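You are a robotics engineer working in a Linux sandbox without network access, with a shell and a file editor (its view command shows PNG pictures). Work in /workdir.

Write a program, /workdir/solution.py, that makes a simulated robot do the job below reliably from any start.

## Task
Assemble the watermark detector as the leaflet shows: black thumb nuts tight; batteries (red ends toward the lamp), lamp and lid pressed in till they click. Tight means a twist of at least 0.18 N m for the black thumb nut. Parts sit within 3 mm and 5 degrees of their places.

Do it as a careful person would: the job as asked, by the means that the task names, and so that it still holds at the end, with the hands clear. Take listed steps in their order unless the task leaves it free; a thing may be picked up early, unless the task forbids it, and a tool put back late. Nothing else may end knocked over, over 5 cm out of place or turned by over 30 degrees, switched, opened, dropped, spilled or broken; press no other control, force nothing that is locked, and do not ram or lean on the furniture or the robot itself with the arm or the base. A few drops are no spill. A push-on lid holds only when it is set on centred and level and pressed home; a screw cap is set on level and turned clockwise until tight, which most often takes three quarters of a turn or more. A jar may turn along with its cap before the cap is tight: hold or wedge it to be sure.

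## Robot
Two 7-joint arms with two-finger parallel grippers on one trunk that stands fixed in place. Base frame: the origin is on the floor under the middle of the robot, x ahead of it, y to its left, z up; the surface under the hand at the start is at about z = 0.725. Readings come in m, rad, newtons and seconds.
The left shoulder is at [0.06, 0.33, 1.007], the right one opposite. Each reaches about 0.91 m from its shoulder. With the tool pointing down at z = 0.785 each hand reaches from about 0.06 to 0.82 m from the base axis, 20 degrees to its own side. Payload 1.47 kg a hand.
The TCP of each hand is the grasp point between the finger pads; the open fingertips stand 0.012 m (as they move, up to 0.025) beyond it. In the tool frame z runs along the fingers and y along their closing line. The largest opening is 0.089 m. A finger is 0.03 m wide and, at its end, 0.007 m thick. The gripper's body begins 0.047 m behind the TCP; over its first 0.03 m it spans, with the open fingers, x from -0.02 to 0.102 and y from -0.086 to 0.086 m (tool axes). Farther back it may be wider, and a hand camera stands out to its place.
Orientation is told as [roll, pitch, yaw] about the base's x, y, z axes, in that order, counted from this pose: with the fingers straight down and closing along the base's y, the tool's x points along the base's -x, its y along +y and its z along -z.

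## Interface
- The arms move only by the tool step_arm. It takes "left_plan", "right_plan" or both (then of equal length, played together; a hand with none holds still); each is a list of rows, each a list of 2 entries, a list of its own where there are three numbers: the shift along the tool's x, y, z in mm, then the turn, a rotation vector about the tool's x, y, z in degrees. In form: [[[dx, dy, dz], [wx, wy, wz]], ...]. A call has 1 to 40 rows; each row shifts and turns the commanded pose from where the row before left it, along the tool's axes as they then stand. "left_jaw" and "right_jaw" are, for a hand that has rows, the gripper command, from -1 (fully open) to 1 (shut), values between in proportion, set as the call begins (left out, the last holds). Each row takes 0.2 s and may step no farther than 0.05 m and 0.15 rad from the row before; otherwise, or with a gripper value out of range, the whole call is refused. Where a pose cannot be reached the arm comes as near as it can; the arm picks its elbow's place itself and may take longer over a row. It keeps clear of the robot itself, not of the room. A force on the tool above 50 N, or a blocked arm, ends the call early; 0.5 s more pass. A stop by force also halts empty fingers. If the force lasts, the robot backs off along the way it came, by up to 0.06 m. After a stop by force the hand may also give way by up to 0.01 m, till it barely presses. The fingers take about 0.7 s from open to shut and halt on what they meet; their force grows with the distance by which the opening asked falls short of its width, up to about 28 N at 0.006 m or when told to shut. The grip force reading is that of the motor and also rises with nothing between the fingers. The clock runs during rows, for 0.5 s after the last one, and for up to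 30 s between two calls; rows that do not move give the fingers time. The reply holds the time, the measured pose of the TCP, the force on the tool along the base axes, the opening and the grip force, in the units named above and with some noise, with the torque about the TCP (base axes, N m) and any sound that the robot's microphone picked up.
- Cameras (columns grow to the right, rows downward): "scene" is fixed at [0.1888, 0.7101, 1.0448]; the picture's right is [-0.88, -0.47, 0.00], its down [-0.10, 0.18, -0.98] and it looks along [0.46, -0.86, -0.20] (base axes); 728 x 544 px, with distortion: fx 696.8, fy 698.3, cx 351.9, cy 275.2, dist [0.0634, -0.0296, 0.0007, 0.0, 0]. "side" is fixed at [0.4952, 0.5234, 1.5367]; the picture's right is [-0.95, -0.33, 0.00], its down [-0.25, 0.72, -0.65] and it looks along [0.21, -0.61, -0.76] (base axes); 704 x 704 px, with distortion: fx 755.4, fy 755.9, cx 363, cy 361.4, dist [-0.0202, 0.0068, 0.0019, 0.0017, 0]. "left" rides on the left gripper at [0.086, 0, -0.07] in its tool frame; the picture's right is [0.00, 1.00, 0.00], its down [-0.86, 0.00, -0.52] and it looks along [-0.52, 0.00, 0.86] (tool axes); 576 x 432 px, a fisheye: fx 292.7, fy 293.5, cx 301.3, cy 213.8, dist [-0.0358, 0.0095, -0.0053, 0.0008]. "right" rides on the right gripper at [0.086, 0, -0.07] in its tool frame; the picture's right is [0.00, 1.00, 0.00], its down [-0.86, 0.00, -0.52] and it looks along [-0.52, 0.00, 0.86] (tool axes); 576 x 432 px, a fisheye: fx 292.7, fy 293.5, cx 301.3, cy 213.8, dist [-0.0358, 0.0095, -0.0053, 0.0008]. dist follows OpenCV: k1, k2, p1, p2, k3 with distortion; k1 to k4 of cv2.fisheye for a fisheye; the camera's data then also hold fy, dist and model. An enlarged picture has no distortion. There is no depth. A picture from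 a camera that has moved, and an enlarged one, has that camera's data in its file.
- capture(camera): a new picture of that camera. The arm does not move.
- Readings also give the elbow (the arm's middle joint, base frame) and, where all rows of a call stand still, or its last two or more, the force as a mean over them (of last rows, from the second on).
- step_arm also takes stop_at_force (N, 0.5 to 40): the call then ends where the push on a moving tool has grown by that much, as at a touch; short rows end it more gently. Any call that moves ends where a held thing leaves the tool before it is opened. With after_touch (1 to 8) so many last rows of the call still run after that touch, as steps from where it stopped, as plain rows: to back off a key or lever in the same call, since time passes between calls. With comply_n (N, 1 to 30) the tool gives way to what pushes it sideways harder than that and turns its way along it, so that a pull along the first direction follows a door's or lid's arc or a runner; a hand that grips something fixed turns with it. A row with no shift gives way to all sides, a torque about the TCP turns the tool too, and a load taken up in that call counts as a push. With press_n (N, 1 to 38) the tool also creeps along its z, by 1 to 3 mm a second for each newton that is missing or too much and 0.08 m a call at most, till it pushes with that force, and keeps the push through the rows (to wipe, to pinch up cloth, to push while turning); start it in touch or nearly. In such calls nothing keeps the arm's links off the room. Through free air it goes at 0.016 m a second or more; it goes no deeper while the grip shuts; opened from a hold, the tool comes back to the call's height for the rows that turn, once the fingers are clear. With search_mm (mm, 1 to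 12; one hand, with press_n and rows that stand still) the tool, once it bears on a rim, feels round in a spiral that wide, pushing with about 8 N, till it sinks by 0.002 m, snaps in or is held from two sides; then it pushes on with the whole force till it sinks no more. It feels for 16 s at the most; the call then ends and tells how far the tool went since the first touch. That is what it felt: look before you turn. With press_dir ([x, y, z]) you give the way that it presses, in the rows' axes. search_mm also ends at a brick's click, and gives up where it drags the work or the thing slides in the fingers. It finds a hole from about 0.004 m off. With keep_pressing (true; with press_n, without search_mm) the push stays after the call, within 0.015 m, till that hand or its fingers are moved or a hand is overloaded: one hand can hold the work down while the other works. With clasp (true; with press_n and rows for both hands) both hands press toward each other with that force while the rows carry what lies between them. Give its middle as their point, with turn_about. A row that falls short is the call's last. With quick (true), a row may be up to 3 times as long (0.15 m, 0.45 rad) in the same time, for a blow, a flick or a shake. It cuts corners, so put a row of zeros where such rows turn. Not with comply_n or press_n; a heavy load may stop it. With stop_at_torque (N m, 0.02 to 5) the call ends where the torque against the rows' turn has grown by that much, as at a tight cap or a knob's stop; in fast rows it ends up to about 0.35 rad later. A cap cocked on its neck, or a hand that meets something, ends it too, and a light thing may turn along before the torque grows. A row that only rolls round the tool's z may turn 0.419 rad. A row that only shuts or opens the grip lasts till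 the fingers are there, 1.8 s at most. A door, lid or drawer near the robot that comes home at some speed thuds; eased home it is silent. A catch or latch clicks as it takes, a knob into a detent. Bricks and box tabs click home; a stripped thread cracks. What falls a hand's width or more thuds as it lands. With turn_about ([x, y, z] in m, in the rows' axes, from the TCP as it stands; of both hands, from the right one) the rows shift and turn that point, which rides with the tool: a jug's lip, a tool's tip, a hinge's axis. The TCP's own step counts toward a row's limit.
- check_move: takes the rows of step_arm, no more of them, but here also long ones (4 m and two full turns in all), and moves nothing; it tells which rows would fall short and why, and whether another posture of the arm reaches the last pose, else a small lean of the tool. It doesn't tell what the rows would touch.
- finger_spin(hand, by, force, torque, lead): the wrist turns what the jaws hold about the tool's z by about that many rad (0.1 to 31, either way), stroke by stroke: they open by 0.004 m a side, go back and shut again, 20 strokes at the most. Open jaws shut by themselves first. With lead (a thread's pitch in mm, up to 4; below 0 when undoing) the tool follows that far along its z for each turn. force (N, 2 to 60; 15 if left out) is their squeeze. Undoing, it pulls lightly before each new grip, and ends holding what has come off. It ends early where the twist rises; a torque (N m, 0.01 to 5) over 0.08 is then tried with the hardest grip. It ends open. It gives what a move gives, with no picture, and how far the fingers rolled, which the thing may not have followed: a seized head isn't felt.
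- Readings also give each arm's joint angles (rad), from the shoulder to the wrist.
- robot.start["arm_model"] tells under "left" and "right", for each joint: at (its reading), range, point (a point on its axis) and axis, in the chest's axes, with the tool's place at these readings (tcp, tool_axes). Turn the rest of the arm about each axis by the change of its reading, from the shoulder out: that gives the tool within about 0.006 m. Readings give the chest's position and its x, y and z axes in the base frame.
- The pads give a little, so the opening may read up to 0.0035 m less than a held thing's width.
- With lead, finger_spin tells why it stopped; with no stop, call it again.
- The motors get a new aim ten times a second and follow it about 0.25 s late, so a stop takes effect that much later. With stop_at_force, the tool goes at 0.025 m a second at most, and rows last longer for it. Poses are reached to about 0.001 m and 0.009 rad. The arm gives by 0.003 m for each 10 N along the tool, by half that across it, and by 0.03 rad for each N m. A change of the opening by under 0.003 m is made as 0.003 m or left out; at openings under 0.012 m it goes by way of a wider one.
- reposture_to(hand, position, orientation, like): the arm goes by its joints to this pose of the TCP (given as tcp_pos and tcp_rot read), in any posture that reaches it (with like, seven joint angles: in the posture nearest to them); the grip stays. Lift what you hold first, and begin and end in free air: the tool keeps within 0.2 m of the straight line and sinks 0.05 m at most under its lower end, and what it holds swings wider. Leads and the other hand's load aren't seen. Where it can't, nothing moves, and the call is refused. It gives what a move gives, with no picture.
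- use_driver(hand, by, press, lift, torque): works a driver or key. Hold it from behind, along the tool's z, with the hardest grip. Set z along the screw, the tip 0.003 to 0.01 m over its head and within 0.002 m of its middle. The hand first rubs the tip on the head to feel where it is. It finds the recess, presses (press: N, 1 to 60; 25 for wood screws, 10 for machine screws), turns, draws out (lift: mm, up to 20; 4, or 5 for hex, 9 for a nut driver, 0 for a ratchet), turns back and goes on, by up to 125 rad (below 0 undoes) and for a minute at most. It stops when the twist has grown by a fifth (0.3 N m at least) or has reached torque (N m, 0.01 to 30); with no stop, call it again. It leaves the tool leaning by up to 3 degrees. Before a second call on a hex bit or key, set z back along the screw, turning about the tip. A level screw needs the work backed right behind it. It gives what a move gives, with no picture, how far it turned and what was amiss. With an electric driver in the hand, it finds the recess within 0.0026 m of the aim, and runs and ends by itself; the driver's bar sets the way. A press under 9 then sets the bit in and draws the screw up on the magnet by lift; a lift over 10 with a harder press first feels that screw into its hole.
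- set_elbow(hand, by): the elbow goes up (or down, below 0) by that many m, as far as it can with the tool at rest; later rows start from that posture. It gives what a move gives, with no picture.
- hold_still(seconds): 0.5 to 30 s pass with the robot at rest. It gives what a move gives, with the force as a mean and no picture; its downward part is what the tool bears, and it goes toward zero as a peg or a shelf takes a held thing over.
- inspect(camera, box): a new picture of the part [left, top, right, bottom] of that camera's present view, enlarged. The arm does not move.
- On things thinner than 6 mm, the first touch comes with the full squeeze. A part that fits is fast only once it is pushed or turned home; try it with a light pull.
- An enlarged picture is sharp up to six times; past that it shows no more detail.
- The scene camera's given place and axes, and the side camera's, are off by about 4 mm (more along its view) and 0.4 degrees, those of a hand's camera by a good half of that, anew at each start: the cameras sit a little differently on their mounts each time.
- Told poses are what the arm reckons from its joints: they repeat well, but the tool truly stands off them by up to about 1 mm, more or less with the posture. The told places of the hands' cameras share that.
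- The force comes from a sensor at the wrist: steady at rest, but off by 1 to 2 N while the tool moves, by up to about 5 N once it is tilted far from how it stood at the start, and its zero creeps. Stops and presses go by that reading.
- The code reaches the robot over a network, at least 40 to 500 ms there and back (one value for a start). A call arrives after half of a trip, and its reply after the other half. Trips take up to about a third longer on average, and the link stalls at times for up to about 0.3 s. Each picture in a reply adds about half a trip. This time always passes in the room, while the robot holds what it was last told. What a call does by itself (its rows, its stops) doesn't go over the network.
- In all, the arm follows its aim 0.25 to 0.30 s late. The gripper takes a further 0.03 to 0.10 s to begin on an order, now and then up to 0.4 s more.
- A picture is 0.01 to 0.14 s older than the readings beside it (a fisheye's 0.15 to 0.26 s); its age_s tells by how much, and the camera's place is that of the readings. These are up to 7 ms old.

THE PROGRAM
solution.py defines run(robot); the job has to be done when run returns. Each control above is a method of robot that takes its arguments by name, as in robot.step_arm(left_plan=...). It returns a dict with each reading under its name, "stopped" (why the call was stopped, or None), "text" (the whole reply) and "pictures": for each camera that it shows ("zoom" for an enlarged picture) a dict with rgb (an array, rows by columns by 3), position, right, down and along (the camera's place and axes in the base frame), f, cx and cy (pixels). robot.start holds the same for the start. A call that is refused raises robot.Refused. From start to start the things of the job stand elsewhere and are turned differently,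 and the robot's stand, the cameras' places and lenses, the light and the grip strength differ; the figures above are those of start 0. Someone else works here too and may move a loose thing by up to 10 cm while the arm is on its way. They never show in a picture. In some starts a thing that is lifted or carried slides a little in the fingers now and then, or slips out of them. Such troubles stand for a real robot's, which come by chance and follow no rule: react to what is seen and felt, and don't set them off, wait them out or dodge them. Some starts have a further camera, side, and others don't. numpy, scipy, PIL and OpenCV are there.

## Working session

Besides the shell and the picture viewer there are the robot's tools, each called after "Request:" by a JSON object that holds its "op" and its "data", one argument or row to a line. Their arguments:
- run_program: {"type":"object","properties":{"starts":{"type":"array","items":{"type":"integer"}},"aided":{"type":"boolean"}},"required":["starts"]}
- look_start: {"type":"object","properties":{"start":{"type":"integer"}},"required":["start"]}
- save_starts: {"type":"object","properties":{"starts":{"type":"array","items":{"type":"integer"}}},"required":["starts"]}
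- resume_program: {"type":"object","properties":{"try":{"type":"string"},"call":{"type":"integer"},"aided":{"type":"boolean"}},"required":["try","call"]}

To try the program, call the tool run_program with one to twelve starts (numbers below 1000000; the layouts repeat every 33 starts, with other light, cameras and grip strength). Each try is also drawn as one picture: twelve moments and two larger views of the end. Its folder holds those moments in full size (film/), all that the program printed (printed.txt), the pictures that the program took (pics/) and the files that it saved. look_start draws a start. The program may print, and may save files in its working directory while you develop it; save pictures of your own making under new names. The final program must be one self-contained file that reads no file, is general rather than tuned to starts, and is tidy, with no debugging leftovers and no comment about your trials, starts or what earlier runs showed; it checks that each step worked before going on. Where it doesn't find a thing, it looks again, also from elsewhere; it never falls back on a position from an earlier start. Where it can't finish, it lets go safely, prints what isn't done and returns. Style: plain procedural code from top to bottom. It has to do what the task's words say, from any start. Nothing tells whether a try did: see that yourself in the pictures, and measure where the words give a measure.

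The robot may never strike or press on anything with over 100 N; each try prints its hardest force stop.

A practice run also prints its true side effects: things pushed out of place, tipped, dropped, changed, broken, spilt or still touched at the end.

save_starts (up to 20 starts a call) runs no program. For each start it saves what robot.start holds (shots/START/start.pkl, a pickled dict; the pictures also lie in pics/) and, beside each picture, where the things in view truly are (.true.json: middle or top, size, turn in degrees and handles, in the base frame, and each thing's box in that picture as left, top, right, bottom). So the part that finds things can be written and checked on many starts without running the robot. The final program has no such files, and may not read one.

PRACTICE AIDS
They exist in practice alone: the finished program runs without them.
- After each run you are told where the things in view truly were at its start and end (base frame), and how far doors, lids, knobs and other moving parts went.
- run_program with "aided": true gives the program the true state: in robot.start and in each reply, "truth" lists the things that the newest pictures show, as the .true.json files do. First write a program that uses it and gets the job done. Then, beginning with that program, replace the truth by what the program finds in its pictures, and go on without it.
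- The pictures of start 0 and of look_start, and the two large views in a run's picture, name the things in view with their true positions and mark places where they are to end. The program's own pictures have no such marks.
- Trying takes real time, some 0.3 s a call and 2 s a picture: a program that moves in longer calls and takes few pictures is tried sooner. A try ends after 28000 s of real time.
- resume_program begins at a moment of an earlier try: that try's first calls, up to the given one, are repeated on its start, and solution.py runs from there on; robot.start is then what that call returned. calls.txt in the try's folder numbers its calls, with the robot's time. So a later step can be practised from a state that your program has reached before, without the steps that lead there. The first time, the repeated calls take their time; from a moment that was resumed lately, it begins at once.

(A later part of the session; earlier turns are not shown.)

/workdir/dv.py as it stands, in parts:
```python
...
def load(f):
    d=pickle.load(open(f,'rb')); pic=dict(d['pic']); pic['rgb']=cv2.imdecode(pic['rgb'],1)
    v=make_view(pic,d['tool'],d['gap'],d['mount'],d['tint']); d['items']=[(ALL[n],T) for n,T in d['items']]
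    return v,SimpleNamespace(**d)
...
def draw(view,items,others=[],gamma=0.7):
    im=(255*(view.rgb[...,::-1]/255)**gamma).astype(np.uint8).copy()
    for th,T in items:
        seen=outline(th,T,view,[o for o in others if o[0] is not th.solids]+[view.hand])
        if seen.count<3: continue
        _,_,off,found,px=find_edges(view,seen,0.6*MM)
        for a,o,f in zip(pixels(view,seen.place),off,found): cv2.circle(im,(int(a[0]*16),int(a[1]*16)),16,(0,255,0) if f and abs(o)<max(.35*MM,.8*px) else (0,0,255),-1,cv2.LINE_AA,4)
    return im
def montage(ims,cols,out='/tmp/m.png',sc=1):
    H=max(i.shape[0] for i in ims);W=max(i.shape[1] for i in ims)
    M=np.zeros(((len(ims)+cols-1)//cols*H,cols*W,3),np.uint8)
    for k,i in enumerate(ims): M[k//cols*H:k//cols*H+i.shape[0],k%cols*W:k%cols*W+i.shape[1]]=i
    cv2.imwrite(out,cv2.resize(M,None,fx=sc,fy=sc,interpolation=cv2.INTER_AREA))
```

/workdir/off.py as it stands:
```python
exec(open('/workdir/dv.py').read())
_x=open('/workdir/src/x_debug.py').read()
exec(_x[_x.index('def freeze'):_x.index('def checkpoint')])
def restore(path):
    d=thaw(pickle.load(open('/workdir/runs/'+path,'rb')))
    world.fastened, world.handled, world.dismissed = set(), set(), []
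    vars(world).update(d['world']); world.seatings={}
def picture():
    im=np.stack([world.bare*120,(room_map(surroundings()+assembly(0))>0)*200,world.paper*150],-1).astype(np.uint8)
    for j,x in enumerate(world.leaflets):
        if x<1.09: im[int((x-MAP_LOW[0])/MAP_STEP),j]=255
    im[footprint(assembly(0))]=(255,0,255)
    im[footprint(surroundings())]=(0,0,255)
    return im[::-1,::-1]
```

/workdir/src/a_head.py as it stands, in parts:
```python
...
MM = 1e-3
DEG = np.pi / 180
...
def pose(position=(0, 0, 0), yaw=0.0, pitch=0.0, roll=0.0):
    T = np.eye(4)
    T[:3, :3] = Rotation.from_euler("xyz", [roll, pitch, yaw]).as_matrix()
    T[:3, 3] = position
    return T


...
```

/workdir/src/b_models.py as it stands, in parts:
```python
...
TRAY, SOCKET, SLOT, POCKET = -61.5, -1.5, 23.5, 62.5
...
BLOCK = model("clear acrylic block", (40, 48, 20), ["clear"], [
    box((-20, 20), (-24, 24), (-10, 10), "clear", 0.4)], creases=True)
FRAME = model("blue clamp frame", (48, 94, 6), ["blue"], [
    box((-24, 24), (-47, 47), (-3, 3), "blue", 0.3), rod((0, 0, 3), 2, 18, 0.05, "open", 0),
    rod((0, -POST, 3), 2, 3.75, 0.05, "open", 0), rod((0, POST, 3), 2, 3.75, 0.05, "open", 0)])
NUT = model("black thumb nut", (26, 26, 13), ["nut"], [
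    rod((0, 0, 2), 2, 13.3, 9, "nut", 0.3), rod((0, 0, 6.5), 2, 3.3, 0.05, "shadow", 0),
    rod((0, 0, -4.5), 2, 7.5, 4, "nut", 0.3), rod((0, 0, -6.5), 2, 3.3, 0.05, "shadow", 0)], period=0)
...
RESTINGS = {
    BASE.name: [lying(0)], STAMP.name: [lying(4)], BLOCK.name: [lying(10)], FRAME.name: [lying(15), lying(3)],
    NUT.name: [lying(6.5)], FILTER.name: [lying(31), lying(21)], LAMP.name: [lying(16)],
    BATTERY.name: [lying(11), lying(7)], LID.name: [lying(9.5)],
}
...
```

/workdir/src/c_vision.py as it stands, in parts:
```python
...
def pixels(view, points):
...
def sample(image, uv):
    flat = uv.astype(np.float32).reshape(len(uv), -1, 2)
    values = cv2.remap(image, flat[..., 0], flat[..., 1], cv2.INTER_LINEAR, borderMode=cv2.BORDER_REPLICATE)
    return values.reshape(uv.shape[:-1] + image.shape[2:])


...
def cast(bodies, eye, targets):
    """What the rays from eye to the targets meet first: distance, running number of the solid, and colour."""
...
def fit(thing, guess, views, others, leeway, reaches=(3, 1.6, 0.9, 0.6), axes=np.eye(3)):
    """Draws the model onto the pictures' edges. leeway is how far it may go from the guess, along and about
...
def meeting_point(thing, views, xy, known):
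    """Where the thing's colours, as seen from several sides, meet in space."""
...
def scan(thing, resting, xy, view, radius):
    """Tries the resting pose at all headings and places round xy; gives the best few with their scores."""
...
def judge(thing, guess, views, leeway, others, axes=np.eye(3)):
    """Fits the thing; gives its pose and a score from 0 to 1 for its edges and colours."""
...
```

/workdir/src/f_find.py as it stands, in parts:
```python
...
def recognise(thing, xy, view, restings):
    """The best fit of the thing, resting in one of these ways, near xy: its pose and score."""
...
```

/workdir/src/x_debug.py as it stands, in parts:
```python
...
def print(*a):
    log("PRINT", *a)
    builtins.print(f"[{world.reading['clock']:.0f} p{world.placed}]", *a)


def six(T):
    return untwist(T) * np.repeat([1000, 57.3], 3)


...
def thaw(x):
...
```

```bash
cd /workdir && cat > /tmp/d.py <<'EOF'
exec(open('/workdir/off.py').read())
v,d=load('runs/033_start108/v029_rec.pkl'); xy=d.items[0][1][:2,3]
for r in RESTINGS[FRAME.name]:
    for g,s in scan(FRAME,r,xy,v,12*MM+0.3*0.047):
        T,sc=judge(FRAME,g,[v],(10,10,1.5,.3,.3,10),[]); print(g[:3,3]*1000,s,T[:3,3]*1000,sc, 0.015*norm(v.camera[:3,3]-T[:3,3]))
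print(recognise(FRAME,xy,v,RESTINGS[FRAME.name]), v.camera[:3,3])
ims=[draw(v,d.items)]
# nut colours
for f in ['runs/033_start108/v090_sight.pkl']+sorted(glob.glob('runs/033_start102/v*_sight.pkl'))[-6:]:
    v,d=load(f); th,T=d.items[0]
    if th is not NUT: continue
    p=T[:3,3]+np.stack(np.meshgrid(*[np.linspace(-.015,.015,30)]*2),-1).reshape(-1,2)@v.camera[:3,:2].T
    o=cast([(NUT.solids,T)],v.camera[:3,3],p)[1]; t=sample(v.tint,pixels(v,p[(o==0)|(o==2)]))
    print(f,np.percentile(t,[5,25,50,75,95],axis=0).T.round(2).tolist()); ims.append(draw(v,d.items))
# block
k=thaw(pickle.load(open('runs/033_start116/v108_fathom.known','rb'))); vs=[load(f'runs/033_start116/{n}.pkl')[0] for n in k['names']]
base=load('runs/033_start116/v108_fathom.pkl')[1].base
best=[]
for dx,dy,dz,yaw in product((-8,0,8),(-8,0,8),(40,48,52),(-10,0,10)):
    T,_=fit(BLOCK,base@pose(np.array([POCKET+dx,dy,dz])*MM,yaw*DEG),vs,[],(8,8,8,15,15,15),(6,4,3))
    best.append(judge(BLOCK,T,vs,(5,5,5,10,10,10),k['known']))
best.sort(key=lambda b:-b[1])
for T,s in best[:4]: print(round(s,2),six(inv(base)@T))
ims+=[draw(v,[(BLOCK,best[0][0])],k['known']) for v in vs]
print(meeting_point(BLOCK,vs,np.array([.59,.025]),k['known']), best[0][0][:3,3])
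montage(ims,4,sc=0.6)
EOF
python3 /tmp/d.py
```

```text
[ 708.81 -282.55  740.  ] 1.0991279 [ 710.68 -284.31  731.26] 0.9456770957053245 0.005741944852970874
[ 710.81 -284.55  728.  ] 1.1569265 [ 710.81 -284.55  729.98] 0.9490352691830816 0.005761527401181016
(array([[ 0.15, -0.99,  0.  ,  0.71],
       [ 0.99,  0.15,  0.  , -0.28],
       [ 0.  ,  0.  ,  1.  ,  0.73],
       [ 0.  ,  0.  ,  0.  ,  1.  ]]), np.float64(0.9490352691830816)) [ 0.66 -0.22  1.11]
runs/033_start108/v090_sight.pkl [[0.03, 0.05, 0.08, 0.14, 0.17], [0.01, 0.03, 0.06, 0.13, 0.15], [-1.64, -1.49, -1.42, -0.84, -0.31]]
runs/033_start102/v104_sight.pkl [[0.13, 0.18, 0.19, 0.19, 0.2], [0.08, 0.1, 0.11, 0.11, 0.12], [-0.53, -0.45, -0.4, -0.37, -0.34]]
runs/033_start102/v105_sight.pkl [[-0.04, -0.02, 0.01, 0.06, 0.13], [0.01, 0.04, 0.05, 0.09, 0.15], [-1.84, -1.75, -1.71, -1.5, -0.21]]
runs/033_start102/v109_sight.pkl [[-0.04, -0.01, 0.01, 0.05, 0.13], [0.01, 0.03, 0.05, 0.08, 0.15], [-1.83, -1.75, -1.71, -1.59, -0.23]]
runs/033_start102/v116_sight.pkl [[-0.03, -0.01, 0.01, 0.05, 0.13], [0.02, 0.03, 0.05, 0.09, 0.15], [-1.84, -1.74, -1.69, -1.47, -0.21]]
runs/033_start102/v120_sight.pkl [[-0.04, -0.02, 0.01, 0.05, 0.13], [0.01, 0.04, 0.05, 0.08, 0.15], [-1.83, -1.73, -1.7, -1.56, -0.22]]
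runs/033_start102/v127_sight.pkl [[0.06, 0.16, 0.17, 0.18, 0.19], [0.08, 0.13, 0.15, 0.16, 0.17], [-1.03, -0.83, -0.78, -0.75, -0.7]]
0.86 [64.5   0.05 40.39  0.44 -0.4  -0.24]
0.86 [64.5   0.05 40.39  0.44 -0.4  -0.24]
0.86 [64.5   0.05 40.39  0.44 -0.4  -0.24]
0.86 [64.49  0.04 40.4   0.42 -0.36 -0.24]
[0.61 0.02 0.79] [0.6  0.02 0.76]
```

View /tmp/m.png

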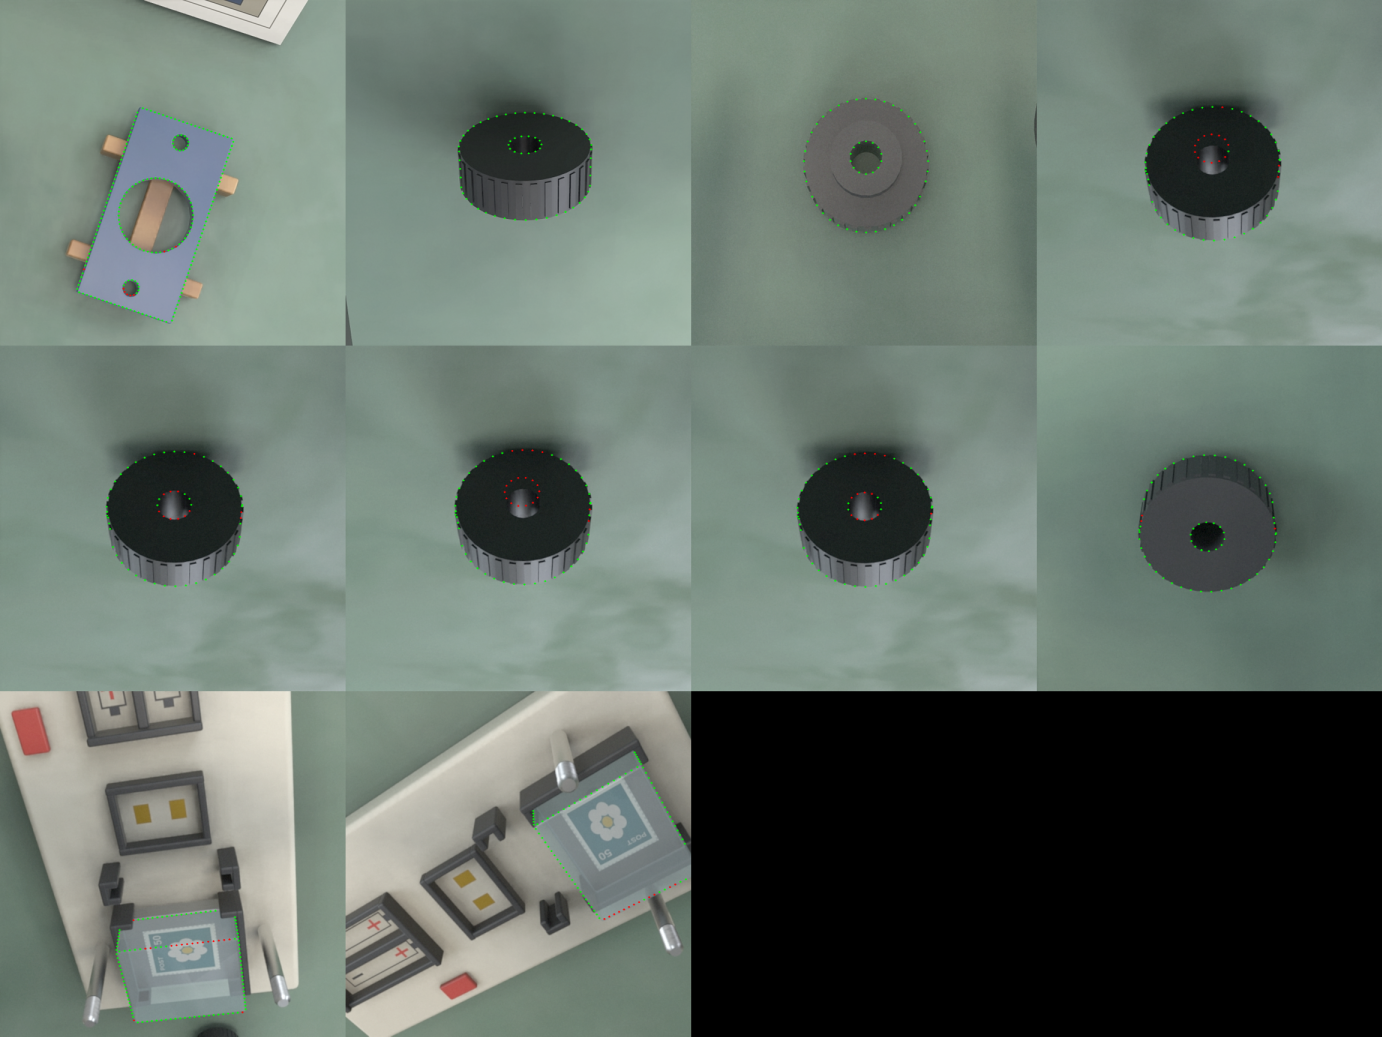

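```bash
cd /workdir; ls; wc -l src/*.py; cat build.sh
```

```text
__pycache__
body.py
build.sh
dev.py
drop.py
dv.py
exp.py
exp2.py
exp3.py
exp4.py
expA.py
expB.py
fitbase.py
fitparts.py
fitparts2.py
lg.sh
lib0.py
mont.py
off.py
ortho.py
pics
runs
shots
solution.py
src
src_ctx2
src_ctx5
src_ctx7
start0
sub.py
t1.py
t10.py
t11.py
t12.py
t13.py
t14.py
t15.py
t16.py
t17.py
t18.py
t19.py
t2.py
t3.py
t4.py
t5.py
t6.py
t7.py
t8.py
t9.py
tab.py
vis.py
    86 src/a_head.py
   204 src/b_models.py
   296 src/c_vision.py
   247 src/d_motion.py
   412 src/e_plan.py
   227 src/f_find.py
   445 src/g_job.py
   222 src/x_debug.py
  2139 total
#!/bin/bash
# ./build.sh final => clean file ; ./build.sh ['python line'] => debug build
cd /workdir
if [ "$1" = final ]; then cat src/[a-h]_*.py > solution.py; else cat src/[a-h]_*.py src/x_debug.py > solution.py; echo "$1" >> solution.py; fi
python3 -m py_compile solution.py
```

```bash
cd /workdir; cat src/a_*.py src/b_*.py
```

```text
"""Assembles the watermark detector in the order of its leaflet.

Everything is found with the two hand cameras, by fitting the outlines of simple solid models to the pictures.
Poses are 4 x 4 matrices in the robot's base frame, in metres; the models are written in millimetres.
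"""
from collections import namedtuple
from itertools import product
from types import SimpleNamespace

import cv2
import numpy as np
from numpy.linalg import inv, norm
from scipy.ndimage import (binary_erosion, binary_opening, distance_transform_edt, gaussian_filter1d, grey_closing,
                           label, maximum_filter, minimum_filter1d)
from scipy.optimize import least_squares
from scipy.spatial.transform import Rotation

MM = 1e-3
DEG = np.pi / 180
TABLE = 0.725
UP = np.array([0.0, 0.0, 1.0])
HANDS = ("left", "right")


class Trouble(Exception):
    """A step did not work out; the text says why."""


# ---------------------------------------------------------------- poses

def unit(v):
    return v / np.maximum(norm(v, axis=-1, keepdims=True), 1e-12)


def pose(position=(0, 0, 0), yaw=0.0, pitch=0.0, roll=0.0):
    T = np.eye(4)
    T[:3, :3] = Rotation.from_euler("xyz", [roll, pitch, yaw]).as_matrix()
    T[:3, 3] = position
    return T


def shifted(T, by):
    T = T.copy()
    T[:3, 3] += by
    return T


def twist(x):
    T = np.eye(4)
    T[:3, :3] = Rotation.from_rotvec(x[3:]).as_matrix()
    T[:3, 3] = x[:3]
    return T


def untwist(T):
    return np.r_[T[:3, 3], Rotation.from_matrix(T[:3, :3]).as_rotvec()]


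def apply(T, points):
    return np.asarray(points) @ T[:3, :3].T + T[:3, 3]


def wrap(angle):
    return (angle + np.pi) % (2 * np.pi) - np.pi


def heading(T):
    return np.arctan2(T[1, 0], T[0, 0])


def at_height(T, z):
    return shifted(T, UP * (z - T[2, 3]))


def levelled(T):
    """The pose turned the least way that sets one of its axes upright."""
    k = np.abs(T[2, :3]).argmax()
    level = T.copy()
    level[:3, :3] = Rotation.align_vectors([UP], [T[:3, k] * np.sign(T[2, k])])[0].as_matrix() @ T[:3, :3]
    return level


def dot(a, b):
    return (a * b).sum(-1, keepdims=True)


# ---------------------------------------------------------------- models

Solid = namedtuple("Solid", "centre half colour bevel axis")

# Colours as offsets from the table's green: log red/green, log blue/green, log brightness, and their leeway.
COLOURS = {
    "table": (0.0, 0.0, -0.1, 0.06, 0.6), "white": (0.21, 0.03, 0.45, 0.07, 0.4),
    "black": (0.15, 0.15, -0.9, 0.12, 0.45), "red": (1.0, 0.1, -0.7, 0.4, 0.6),
    "steel": (0.14, 0.13, 0.0, 0.15, 1.0), "grey": (0.14, 0.12, 0.2, 0.06, 0.45),
    "teal": (-0.2, 0.17, 0.15, 0.3, 0.5), "paper": (0.14, 0.1, 0.55, 0.15, 0.4),
    "clear": (0.025, 0.09, 0.12, 0.04, 0.3), "blue": (0.0, 0.43, -0.35, 0.12, 0.45),
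    "navy": (-0.05, 0.5, -0.6, 0.16, 0.5), "nut": (0.15, 0.13, -0.6, 0.07, 0.4),
    "green": (-0.3, -0.3, -0.15, 0.17, 0.5), "orange": (0.72, -0.5, -0.1, 0.2, 0.5),
    "slate": (0.08, 0.19, -0.1, 0.06, 0.45), "wood": (0.5, -0.23, -0.25, 0.15, 0.5),
    "shadow": (0.15, 0.15, -1.5, 0.3, 0.9), "open": (0.0, 0.0, 0.0, 9.0, 9.0),
    "finger": (0.15, 0.15, -1.3, 0.15, 0.6), "amber": (0.76, -0.6, -0.2, 0.36, 0.7),
    "lens": (0.2, 0.0, 0.2, 0.12, 0.9), "ink": (0.15, 0.14, -0.5, 0.12, 0.7),
}
COLOUR_INDEX = {name: i for i, name in enumerate(COLOURS)}
COLOUR_TABLE = np.array(list(COLOURS.values()), np.float32)


def box(u, v, w, colour, bevel=0.5):
    span = np.array([sorted(u), sorted(v), sorted(w)], float) * MM
    return Solid(span.mean(1), (span[:, 1] - span[:, 0]) / 2, COLOUR_INDEX[colour], bevel * MM, None)


def rod(centre, axis, radius, length, colour, bevel=0.5):
    half = np.full(3, radius * MM)
    half[axis] = length * MM / 2
    return Solid(np.array(centre, float) * MM, half, COLOUR_INDEX[colour], bevel * MM, axis)


def skeleton(solids, spacing=2.0 * MM):
    """Points along the solids' edges: place, direction, the two faces' normals, rounding, side, owner."""
    rows, E = [], np.eye(3)
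    for i, s in enumerate(solids):
        inner = s.half - s.bevel
        for a in range(3) if s.axis is None else [s.axis]:
            b, c = (a + 1) % 3, (a + 2) % 3
            n = int(max(2 * inner[a] / spacing, min(2.2 * inner[a] / MM, 3)))
            along = ((np.arange(n) + 0.5) / max(n, 1) * 2 - 1) * inner[a]
            if s.axis is None:
                for sb, sc, t in product((-1, 1), (-1, 1), along):
                    place = s.centre + E[a] * t + E[b] * sb * inner[b] + E[c] * sc * inner[c]
                    rows.append(np.r_[place, E[a], E[b] * sb, E[c] * sc, s.bevel, 0, i])
                continue
            for side, t in product((-1, 1), along):
                rows.append(np.r_[s.centre + E[a] * t, E[a], E[b], E[c], s.half[b], side, i])
            count = max(14, int(2 * np.pi * inner[b] / spacing))
            for side, t in product((-1, 1), np.arange(count) * 2 * np.pi / count):
                out = E[b] * np.cos(t) + E[c] * np.sin(t)
                place = s.centre + E[a] * side * inner[a] + out * inner[b]
                rows.append(np.r_[place, np.cross(E[a], out), out, E[a] * side, s.bevel, 0, i])
    return np.array(rows)


def model(name, size, cues, solids, creases=False, period=180, marks=()):
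    """cues: the colours that give it away from afar; period: the turn about z, in degrees, that leaves it the same;
    marks: printed patches, of which only the colour counts."""
    return SimpleNamespace(name=name, half=np.array(size) * MM / 2, cues=cues, solids=[*solids, *marks],
                           edges=skeleton(solids), creases=creases, period=period * DEG)


PLATE = 22.0
TRAY, SOCKET, SLOT, POCKET = -61.5, -1.5, 23.5, 62.5
POST, POST_TOP = 37.0, 66.0


def base_solids():
    """The base in its own frame: x runs from the battery tray to the posts, z starts at its foot."""
    def wall(middle, u, v, height):
        return box((middle + u[0], middle + u[1]), v, (PLATE, PLATE + height), "black")

    solids = [box((-102.5, 102.5), (-52, 52), (2.7, PLATE), "white", 2.2), wall(TRAY, (-26, 26), (-2, 2), 7),
              box((-47.5, -31.5), (-45, -35), (PLATE, PLATE + 3), "red", 0.7)]
    for s in (-1, 1):
        solids += [wall(TRAY, (25.5 * s, 28.5 * s), (-20, 20), 9), wall(TRAY, (-26, 26), (17 * s, 20 * s), 7),
                   wall(SOCKET, (11.4 * s, 14.4 * s), (-18.4, 18.4), 6),
                   wall(SOCKET, (-12, 12), (15.4 * s, 18.4 * s), 6),
                   wall(SLOT, (-5.4, 5.4), (24.4 * s, 27.4 * s), 16),
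                   wall(POCKET, (-23.4, 23.4), (24.4 * s, 27.4 * s), 16),
                   rod((POCKET, POST * s, (PLATE + POST_TOP) / 2), 2, 3, POST_TOP - PLATE, "steel", 1)]
        for t in (-1, 1):
            solids += [wall(SLOT, (2.4 * t, 5.4 * t), (20 * s, 25 * s), 16),
                       wall(POCKET, (20.4 * t, 23.4 * t), (18 * s, 25 * s), 16)]
    return solids


BASE = model("detector base", (205, 104, 44), ["white"], base_solids(), period=360)
STAMP = model("stamp plate", (40, 48, 8), ["grey", "paper"], [
    box((-20, 20), (-24, 24), (-4, 4), "grey"), box((-13, 13), (-15.5, 15.5), (4, 4.05), "paper", 0),
    box((-11.2, 11.2), (-13.4, 13.4), (4.05, 4.1), "teal", 0)], creases=True)
BLOCK = model("clear acrylic block", (40, 48, 20), ["clear"], [
    box((-20, 20), (-24, 24), (-10, 10), "clear", 0.4)], creases=True)
FRAME = model("blue clamp frame", (48, 94, 6), ["blue"], [
    box((-24, 24), (-47, 47), (-3, 3), "blue", 0.3), rod((0, 0, 3), 2, 18, 0.05, "open", 0),
    rod((0, -POST, 3), 2, 3.75, 0.05, "open", 0), rod((0, POST, 3), 2, 3.75, 0.05, "open", 0)])
NUT = model("black thumb nut", (26, 26, 13), ["nut"], [
    rod((0, 0, 2), 2, 13.3, 9, "nut", 0.3), rod((0, 0, 6.5), 2, 3.3, 0.05, "shadow", 0),
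    rod((0, 0, -4.5), 2, 7.5, 4, "nut", 0.3), rod((0, 0, -6.5), 2, 3.3, 0.05, "shadow", 0)], period=0)
FILTER = model("green filter slide", (4, 48, 42), ["green", "wood"], [
    box((-2, 2), (-24, 24), (7.1, 21), "green"), box((-2, 2), (-24, 24), (-21, -14.8), "green"),
    box((-2, 2), (-24, -18), (-16, 8), "green"), box((-2, 2), (18, 24), (-16, 8), "green"),
    box((-0.3, 0.3), (-19, 19), (-16, 8), "open", 0)], creases=True)
LAMP = model("orange lamp plug", (22, 30, 32), ["orange"], [
    box((-11, 11), (-15, 15), (-16, 16), "amber", 1.5), rod((12.6, 0, 3.3), 0, 7.7, 3.3, "lens", 1.5)], period=360,
    marks=[box((x, x + 3), (x / 2 - 2.3, 2.3 - x / 2), (16, 16.05), "ink", 0) for x in (-6.5, -3.5, -0.5)])
BATTERY = model("battery", (50, 14, 14), ["navy", "red"], [
    rod((-7, 0, 0), 0, 7, 36, "navy"), rod((17.4, 0, 0), 0, 7, 12.8, "red"),
    rod((24.4, 0, 0), 0, 2.5, 1.2, "steel", 0.3)], period=360)
LID = model("grey battery lid", (64, 47, 19), ["slate"], [
    box((-32, 32), (-23.5, 23.5), (-9, 9.6), "slate", 0.4), box((-29, 29), (-20.5, 20.5), (-9.05, -9), "open", 0)],
    creases=True)
STANDS = {
    FRAME.name: [box((-34, 34), (23 * s, 31 * s), (-15, -3), "wood") for s in (-1, 1)] + [
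        box((-5, 5), (-23, 23), (-15, -3), "wood")],
    FILTER.name: [box((2.5 * s, 20 * s), (-30, 30), (-31, -11), "wood") for s in (-1, 1)],
    BATTERY.name: [box((-18, 18), (-26, 26), (-11, -4), "wood")],
}


def lying(height, pitch=0, roll=0):
    return pose((0, 0, TABLE + height * MM), 0, pitch * DEG, roll * DEG)


# The ways in which each thing may lie, the usual one first.
RESTINGS = {
    BASE.name: [lying(0)], STAMP.name: [lying(4)], BLOCK.name: [lying(10)], FRAME.name: [lying(15), lying(3)],
    NUT.name: [lying(6.5)], FILTER.name: [lying(31), lying(21)], LAMP.name: [lying(16)],
    BATTERY.name: [lying(11), lying(7)], LID.name: [lying(9.5)],
}


def half_height(thing, T):
    return np.abs(T[2, :3]) @ thing.half


def on_table(thing, T):
    return at_height(T, TABLE + half_height(thing, T))


def sides(thing):
    """The thing on the table with each of its sides up, but for the lamp standing on its lens."""
    turns = [pose(roll=k * np.pi / 2) for k in range(4)] + [pose(pitch=-np.pi / 2), pose(pitch=np.pi / 2)]
    return [on_table(thing, turn) for turn in turns[:5 if thing is LAMP else 6]]


def symmetries(thing):
    """The turns that leave the thing as it was."""
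    if thing is NUT:
        return [pose(yaw=a) for a in np.arange(0, 360, 30) * DEG]
    if thing is BATTERY:
        return [pose(roll=a) for a in np.arange(0, 360, 15) * DEG]
    return [pose(yaw=yaw, roll=roll) for yaw in ([0] if thing is LAMP else [0, np.pi])
            for roll in ([0, np.pi] if thing in (BLOCK, FRAME) else [0])]


def look_alikes(thing):
    """The turns that leave the thing's outline much as it was, though not the thing."""
    kept = []
    for turn in (twist(np.r_[0, 0, 0, by]) for by in Rotation.create_group("O").as_rotvec()):
        alike = np.abs(np.log(np.abs(turn[:3, :3]) @ thing.half / thing.half)).max() < 0.2
        if alike and not any(np.allclose(turn @ same, other) for same in symmetries(thing) for other in kept):
            kept.append(turn)
    return kept


def distinct(thing, poses):
    """Those of the poses that have, as far as can be told, a different side of the thing up."""
    turns, kept = np.array(symmetries(thing))[:, :3, :3], []
    for T in poses:
        if all((turns @ T[2, :3] @ other[2, :3]).max() < np.cos(16 * DEG) for other in kept):
            kept.append(T)
    return kept


def buried(points, bodies):
    """Which of the points lie well inside the bodies or the table."""
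    inside = points[..., 2] < TABLE - 1.2 * MM
    for solids, T in bodies:
        local = apply(inv(T), points)
        for s in solids:
            inside |= (np.abs(local - s.centre) < s.half - 1.2 * MM).all(-1)
    return inside


def reach_of_tips(gap):
    """How far the fingertips stand beyond the TCP at this opening."""
    return np.sqrt(0.055 ** 2 - (gap / 2 - 0.009) ** 2) - 0.030


def gripper(gap):
    """The hand's solids in the tool frame."""
    tip, pad = reach_of_tips(gap) / MM, gap / 2 / MM
    solids = [box((-27, 27), (-52, 52), (-150, -47), "finger"), box((-56, -27), (-20, 20), (-120, -80), "finger")]
    for s in (-1, 1):
        solids += [box((-15.5, 15.5), (pad * s, (pad + 7) * s), (tip - 38, tip), "finger"),
                   box((-9, 9), ((pad + 7) * s, (pad + 13.5) * s), (tip - 38, tip - 7), "finger"),
                   box((-15, 15), ((pad + 3) * s, (pad + 19) * s), (tip - 68, tip - 38), "finger"),
                   box((-7, 7), ((pad + 19) * s, (pad + 48) * s), (tip - 90, tip - 52), "finger")]
    return solids
```

```bash
cd /workdir; cat src/c_*.py
```

```text
# ---------------------------------------------------------------- seeing

def camera_of(picture):
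    T = pose(picture["position"])
    T[:3, :3] = Rotation.from_matrix(np.stack([picture[k] for k in ("right", "down", "along")], 1)).as_matrix()
    return T


def make_view(picture, tool, gap, mount, usual_tint=None):
    """A picture with its corrected camera pose, its colours counted from the table's, and the fingers in it."""
    told = camera_of(picture)
    rgb = picture["rgb"].astype(np.float32)
    level = np.log(cv2.GaussianBlur(rgb, (0, 0), 0.9) + 8)
    tint = np.stack([level[..., 0] - level[..., 1], level[..., 2] - level[..., 1], level[..., 1]], -1)
    few = tint[::4, ::4].reshape(-1, 3)
    table = np.array([-0.15, -0.14, 4.8], np.float32) if usual_tint is None else usual_tint.copy()
    for leeway in (0.16, 0.08, 0.05) if usual_tint is None else (0.06,):
        green = few[(norm(few[:, :2] - table[:2], axis=1) < leeway) & (few[:, 2] > 3.6)]
        if len(green) > 0.08 * len(few):
            table = np.median(green, 0)
    return SimpleNamespace(lens=picture, told=told, camera=told @ mount, rgb=rgb, tint=tint - table, table=table,
                           tool=tool, hand=(gripper(gap), tool))


def pixels(view, points):
    lens = view.lens
    p = apply(inv(view.camera), points)
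    x, y, z = p[..., 0], p[..., 1], p[..., 2]
    if lens.get("model") == "fisheye":
        r = np.maximum(np.hypot(x, y), 1e-9)
        t, k = np.minimum(np.arctan2(r, z), 1.5), lens["dist"]
        scale = np.where(t < 1.0, t * (1 + k[0] * t ** 2 + k[1] * t ** 4 + k[2] * t ** 6 + k[3] * t ** 8), 9) / r
    else:
        scale = 1 / np.maximum(z, 1e-3)
    return np.stack([lens["f"] * x * scale + lens["cx"], lens.get("fy", lens["f"]) * y * scale + lens["cy"]], -1)


def in_picture(view, uv, margin=4):
    height, width = view.rgb.shape[:2]
    return (uv.min(-1) > margin) & (uv[..., 0] < width - margin) & (uv[..., 1] < height - margin)


def sample(image, uv):
    flat = uv.astype(np.float32).reshape(len(uv), -1, 2)
    values = cv2.remap(image, flat[..., 0], flat[..., 1], cv2.INTER_LINEAR, borderMode=cv2.BORDER_REPLICATE)
    return values.reshape(uv.shape[:-1] + image.shape[2:])


def likeness(tint, colour):
    c = COLOUR_TABLE[colour]
    hue = ((tint[..., 0] - c[..., 0]) ** 2 + (tint[..., 1] - c[..., 1]) ** 2) / c[..., 3] ** 2
    return np.exp(-0.5 * (hue + ((tint[..., 2] - c[..., 2]) / c[..., 4]) ** 2))


def cast(bodies, eye, targets):
    """What the rays from eye to the targets meet first: distance, running number of the solid, and colour."""
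    rays = unit(targets - eye)
    depth, owner = np.full(len(rays), np.inf), np.full(len(rays), -1)
    colours = []
    for solids, T in bodies:
        start, d = apply(inv(T), eye), rays @ T[:3, :3]
        d[np.abs(d) < 1e-9] = 1e-9
        for s in solids:
            o = start - s.centre
            t1, t2 = (-s.half - o) / d, (s.half - o) / d
            near, far = np.minimum(t1, t2).max(1), np.maximum(t1, t2).min(1)
            if s.axis is not None:
                k = [(s.axis + 1) % 3, (s.axis + 2) % 3]
                a, b = (d[:, k] ** 2).sum(1), d[:, k] @ o[k]
                square = b * b - a * (o[k] @ o[k] - s.half[k[0]] ** 2)
                root = np.sqrt(np.maximum(square, 0))
                near = np.maximum(near, (-b - root) / a)
                far = np.where(square > 0, np.minimum(far, (-b + root) / a), -1)
            hit = (near < far) & (near > 0) & (near < depth)
            depth[hit], owner[hit] = near[hit], len(colours)
            colours.append(s.colour)
    return depth, owner, np.array(colours + [COLOUR_INDEX["table"]])[owner]


def outline(thing, T, view, others, most=10000):
    """The thing's edge points that this view should show, with the colours on either side of them."""
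    K = thing.edges[::1 + len(thing.edges) // most]
    eye = view.camera[:3, 3]
    place, bevel, side, own = apply(T, K[:, :3]), K[:, 12:13], K[:, 13], K[:, 14]
    along, first, second = (K[:, i:i + 3] @ T[:3, :3].T for i in (3, 6, 9))
    to_eye = unit(eye - place)
    a, b = (first * to_eye).sum(1), (second * to_eye).sum(1)
    out = unit(np.cross(along, to_eye))
    out *= np.where(side != 0, side, np.sign((out * (first + second)).sum(1)))[:, None]
    rim = (a * b < 0) | (side != 0)
    crease = (a > 0.2) & (b > 0.2) & thing.creases & (own == 0)
    place = place + bevel * np.where(rim[:, None], out, (first + second) / np.sqrt(2))
    step = 0.4 * MM + 0.42 * bevel * (side == 0)[:, None]
    keep = (rim | crease) & (np.abs((along * to_eye).sum(1)) < 0.93) & in_picture(view, pixels(view, place), 8)
    place, along, out, own, step, crease = (x[keep] for x in (place, along, out, own, step, crease))
    n = len(place)
    depth, owner, colour = cast([(thing.solids, T)] + others, eye, np.r_[place - 0.3 * MM * out, place + step * out])
    open_side = depth[n:] > norm(place - eye, axis=1) - 6 * MM
    keep = (owner[:n] == own) & open_side & ((colour[:n] != colour[n:]) | crease)
    keep &= colour[n:] != COLOUR_INDEX["finger"]
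    return SimpleNamespace(place=place[keep], along=along[keep], out=out[keep], inner=colour[:n][keep],
                           outer=colour[n:][keep], count=int(keep.sum()))


def find_edges(view, seen, reach):
    """Looks across each expected edge for the real one: pixel, direction in px^-1 m, offset, whether it was found."""
    uv = pixels(view, seen.place)
    along = pixels(view, seen.place + seen.along * MM) - uv
    across = unit(along)[:, ::-1] * [-1, 1]
    scale = ((pixels(view, seen.place + seen.out * MM) - uv) * across).sum(1) / MM
    across, scale = across * np.sign(scale)[:, None], np.maximum(np.abs(scale), 100)
    pixel = 1 / np.median(scale)
    blur, reach = max(0.16 * MM, 0.8 * pixel), max(reach, 2 * pixel)
    step = blur / 1.6
    count = int(reach / step) + 5
    offsets = np.arange(-count, count + 1) * step
    spread = np.linspace(-1, 1, 5) * max(1, 1.5 * pixel / MM)
    grid = (uv[:, None, None] + (across * scale[:, None])[:, None, None] * offsets[None, :, None, None]
            + along[:, None, None] * spread[None, None, :, None])
    profile = sample(view.rgb, grid).mean(2)
    slope = gaussian_filter1d(profile, 1.6, axis=1, order=1) * 5 / (profile.mean(1, keepdims=True) + 12)
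    change = np.stack([2 * (slope[..., 0] - slope[..., 1]), 2 * (slope[..., 2] - slope[..., 1]), slope.mean(-1)], -1)
    inner, outer = COLOUR_TABLE[seen.inner], COLOUR_TABLE[seen.outer]
    expected = (outer[:, :3] - inner[:, :3]) * [2, 2, 1]
    sure = (norm(expected, axis=1) > 0.6) & (np.maximum(inner[:, 4], outer[:, 4]) < 1)
    strength = norm(change, axis=2)
    strength[sure[:, None] & ((change * expected[:, None]).sum(2) < 0)] = 0
    merit = np.sqrt(strength) * np.exp(-0.5 * (offsets / reach) ** 2)
    merit[(strength < np.roll(strength, 1, 1)) | (strength < np.roll(strength, -1, 1))] = 0
    merit[:, :4] = merit[:, -4:] = 0
    rows, k = np.arange(len(uv)), np.clip(merit.argmax(1), 1, 2 * count - 1)
    before, peak, after = strength[rows, k - 1], strength[rows, k], strength[rows, k + 1]
    offset = offsets[k] + step * np.clip(0.5 * (before - after) / np.minimum(before - 2 * peak + after, -1e-6), -1, 1)
    found = (merit[rows, k] > 0) & (peak > np.clip(0.15 * norm(expected, axis=1), 0.06, 0.2))
    return uv + across * (scale * offset)[:, None], across / scale[:, None], offset, found, pixel


def fit(thing, guess, views, others, leeway, reaches=(3, 1.6, 0.9, 0.6), axes=np.eye(3)):
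    """Draws the model onto the pictures' edges. leeway is how far it may go from the guess, along and about
    the axes, in mm and degrees. Gives the pose and the share of its edges that the pictures bear out."""
    stiffness = np.diag(1 / (np.array(leeway) * np.repeat([MM, DEG], 3)) ** 2)
    frame = np.eye(4)
    frame[:3, :3], frame[:3, 3] = axes, guess[:3, 3]
    local = inv(frame) @ guess
    x, share = np.zeros(6), 0.0
    for reach in reaches:
        T, columns = frame @ twist(x) @ local, []
        for view in views:
            seen = outline(thing, T, view, others + [view.hand])
            if seen.count < 10:
                return guess, 0.0
            target, across, _, found, pixel = find_edges(view, seen, reach * MM)
            points = apply(inv(T), seen.place)
            columns.append([found, np.full(seen.count, pixel)] + [
                ((pixels(view, apply(frame @ twist(x + dx) @ local, points)) - target) * across).sum(1)
                for dx in np.r_[np.zeros((1, 6)), np.eye(6) * 1e-4]])
        found, pixel, miss, *moved = np.concatenate(columns, 1)
        slope, dx = (np.array(moved) - miss).T / 1e-4, np.zeros(6)
        for width in (1, 0.5, 0.3, 0.2, 0.2):
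            scatter = np.maximum(width * reach * MM, 0.4 * pixel)
            weight = found / (1 + ((miss + slope @ dx) / scatter) ** 2) ** 2 / np.maximum(0.3 * MM, 0.7 * pixel) ** 2
            dx = -np.linalg.solve(slope.T @ (slope * weight[:, None]) + stiffness,
                                  slope.T @ (weight * miss) + stiffness @ x)
        x = x + dx
        share = np.mean(found * (np.abs(miss + slope @ dx) < np.maximum(0.35 * MM, 0.8 * pixel)))
    return frame @ twist(x) @ local, share


def colour_match(thing, T, view, others):
    """How well the picture's colours agree with the thing standing there, from 0 to 1."""
    eye, radius = view.camera[:3, 3], norm(thing.half)
    grid = np.stack(np.meshgrid(*[np.linspace(-radius, radius, 44)] * 2), -1).reshape(-1, 2)
    points = T[:3, 3] + grid @ view.camera[:3, :2].T
    _, owner, colour = cast([(thing.solids, T)] + others + [view.hand], eye, points)
    uv = pixels(view, points)
    mine = (owner >= 0) & (owner < len(thing.solids)) & in_picture(view, uv) & (colour != COLOUR_INDEX["open"])
    if mine.sum() < 8:
        return 0.0
    match = np.minimum(3 * likeness(sample(view.tint, uv[mine]), colour[mine]), 1)
    if thing is BLOCK:
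        match[cast(others, eye, points[mine])[1] >= 0] = 1
    return np.mean(match) * np.mean([match[colour[mine] == c].mean() for c in set(colour[mine])]) ** 0.5


def plane(z, low, high, step):
    x, y = np.meshgrid(np.arange(low[0], high[0], step), np.arange(low[1], high[1], step), indexing="ij")
    return np.stack([x, y, np.full_like(x, z)], -1)


def top_view(view, points):
    """The picture laid onto a level plane of points: colours, and where it shows that plane at all."""
    uv, coarse = pixels(view, points), points[::3, ::3]
    hidden = cast([view.hand], view.camera[:3, 3], coarse.reshape(-1, 3))[1].reshape(coarse.shape[:2]) >= 0
    hidden = np.kron(maximum_filter(hidden, 3), np.ones((3, 3), bool))[:uv.shape[0], :uv.shape[1]]
    return sample(view.tint, uv), in_picture(view, uv) & ~hidden


def resemblance(thing, view, points, known):
    """How much each point of the plane looks like the thing, and how much like the table or a known body."""
    tint, shown = top_view(view, points)
    table = likeness(tint, COLOUR_INDEX["table"]) * shown
    tint = tint - cv2.blur(tint * table[..., None], (51, 51)) / (cv2.blur(table, (51, 51))[..., None] + 0.02)
    like = np.max([likeness(tint, COLOUR_INDEX[colour]) for colour in thing.cues], 0) * shown
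    _, owner, colour = (x.reshape(shown.shape) for x in cast(known, view.camera[:3, 3], points.reshape(-1, 3)))
    usual = likeness(tint, colour) * (owner >= 0) * shown
    return np.maximum(like - usual, 0), np.maximum(table, usual)


def blobs(thing, view, low, high, known):
    """The likeliest places for the thing: patches of its size and colour with nothing strange round them."""
    step = 2.5 * MM
    maps = resemblance(thing, view, plane(TABLE + 15 * MM, low, high, step), known)
    size = int(1.7 * np.sqrt(np.sort(thing.half)[1:].prod()) / step) | 1
    span = int(2 * thing.half.max() / step) | 1
    inner, outer = (span + 4, span + 4), (span + 20, span + 20)
    ring = [(cv2.boxFilter(x, -1, outer, normalize=False) - cv2.boxFilter(x, -1, inner, normalize=False))
            / (np.prod(outer) - np.prod(inner)) for x in maps]
    score = (cv2.blur(maps[0], (size, size)) - ring[0]) * (0.15 + ring[1]) ** 2
    peaks = np.argwhere((score == maximum_filter(score, size + 2)) & (score > max(0.02, 0.2 * score.max())))
    return np.array(low) + peaks[np.argsort(-score[tuple(peaks.T)])] * step


def meeting_point(thing, views, xy, known):
    """Where the thing's colours, as seen from several sides, meet in space."""
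    step, best = 2 * MM, (-1, None)
    for z in TABLE + np.arange(4, 75, 4) * MM:
        points = plane(z, xy - 0.05, xy + 0.05, step)
        common = np.min([resemblance(thing, view, points, known)[0] for view in views], 0)
        heap = cv2.GaussianBlur(common, (0, 0), 0.5 * norm(thing.half) / step, borderType=cv2.BORDER_CONSTANT)
        best = max(best, (heap.max(), points.reshape(-1, 3)[heap.argmax()]), key=lambda f: f[0])
    return best[1]


def scan(thing, resting, xy, view, radius):
    """Tries the resting pose at all headings and places round xy; gives the best few with their scores."""
    size = norm(thing.half)
    step = max(MM, size / 55)
    z = resting[2, 3] + 0.5 * half_height(thing, resting)
    slack, margin = int(radius / step), int(1.5 * size / step) + 4
    low = np.array(xy) - (slack + margin) * step
    tint, shown = top_view(view, plane(z, low, low + (2 * (slack + margin) + 0.5) * step, step))
    smooth = cv2.GaussianBlur(tint * np.float32([2, 2, 0.8]), (0, 0), 0.9)
    gx, gy = np.gradient(smooth, axis=0), np.gradient(smooth, axis=1)
    edges = np.array([norm(gx * np.cos(a) + gy * np.sin(a), axis=2) for a in np.arange(8) * np.pi / 8])
    edges = np.maximum(edges - 0.7 * np.roll(edges, 4, 0), 0)
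    faint = 0.01 + 0.05 * norm(COLOUR_TABLE[thing.solids[0].colour, :3] * [2, 2, 0.8])
    edges = (edges / (edges + faint) * shown).astype(np.float32)
    likes = {s.colour: np.float32(0.5) * likeness(tint, s.colour) * shown for s in thing.solids}
    eye, width = view.camera[:3, 3], 2 * slack + 1
    period = max(thing.period, DEG) if abs(resting[2, 2]) > 0.99 else 2 * np.pi
    tries = []
    for yaw in np.arange(0, period - 1e-6, min(2.5 * step / size, 7.5 * DEG)):
        T = pose((xy[0], xy[1], 0), yaw) @ resting
        seen = outline(thing, T, view, [], most=700)
        if seen.count < 8:
            continue
        edge, beside, inside = ((eye + (p - eye) * ((z - eye[2]) / (p[:, 2:] - eye[2])))[:, :2] for p in (
            seen.place, seen.place + seen.along * MM, seen.place - seen.out * 1.5 * MM))
        ways = np.round(np.arctan2(*(beside - edge).T[::-1]) / (np.pi / 8) + 4).astype(int) % 8
        edge, inside = (np.clip(np.round((p - low) / step).astype(int) - slack, 0, 2 * margin) for p in (edge, inside))
        score = np.zeros((width, width), np.float32)
        for way, (i, j), (k, m), colour in zip(ways, edge, inside, seen.inner):
            score += edges[way, i:i + width, j:j + width]
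            score += likes[colour][k:k + width, m:m + width]
        best = np.unravel_index(score.argmax(), score.shape)
        tries.append((score.max() / seen.count, yaw, shifted(T, np.r_[(np.array(best) - slack) * step, 0])))
    chosen = []
    for score, yaw, T in sorted(tries, key=lambda t: -t[0]):
        apart = all(abs((yaw - other + period / 2) % period - period / 2) > 0.5 for _, other, _ in chosen)
        if apart and len(chosen) < 2 and score > 0.85 * max(t[0] for t in tries):
            chosen.append((score, yaw, T))
    return [(T, score) for score, _, T in chosen]


def judge(thing, guess, views, leeway, others, axes=np.eye(3)):
    """Fits the thing; gives its pose and a score from 0 to 1 for its edges and colours."""
    T, share = fit(thing, guess, views, others, leeway, axes=axes)
    scores = []
    for view in views:
        whole = outline(thing, T, view, others + [view.hand]).count / (1 + outline(
            thing, T, SimpleNamespace(**{**vars(view), "camera": facing(view.camera, T[:3, 3])}), others).count)
        scores.append(share * colour_match(thing, T, view, others) * min(1.0, 0.3 + whole))
    return T, np.mean(scores)


def best_of(fits):
    return max(fits, key=lambda f: f[1], default=(None, 0.0))


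def facing(camera, point):
    """The camera turned on the spot so as to look at the point."""
    T = camera.copy()
    T[:3, :3] = Rotation.align_vectors([point - camera[:3, 3]], [camera[:3, 2]])[0].as_matrix() @ camera[:3, :3]
    return T
```

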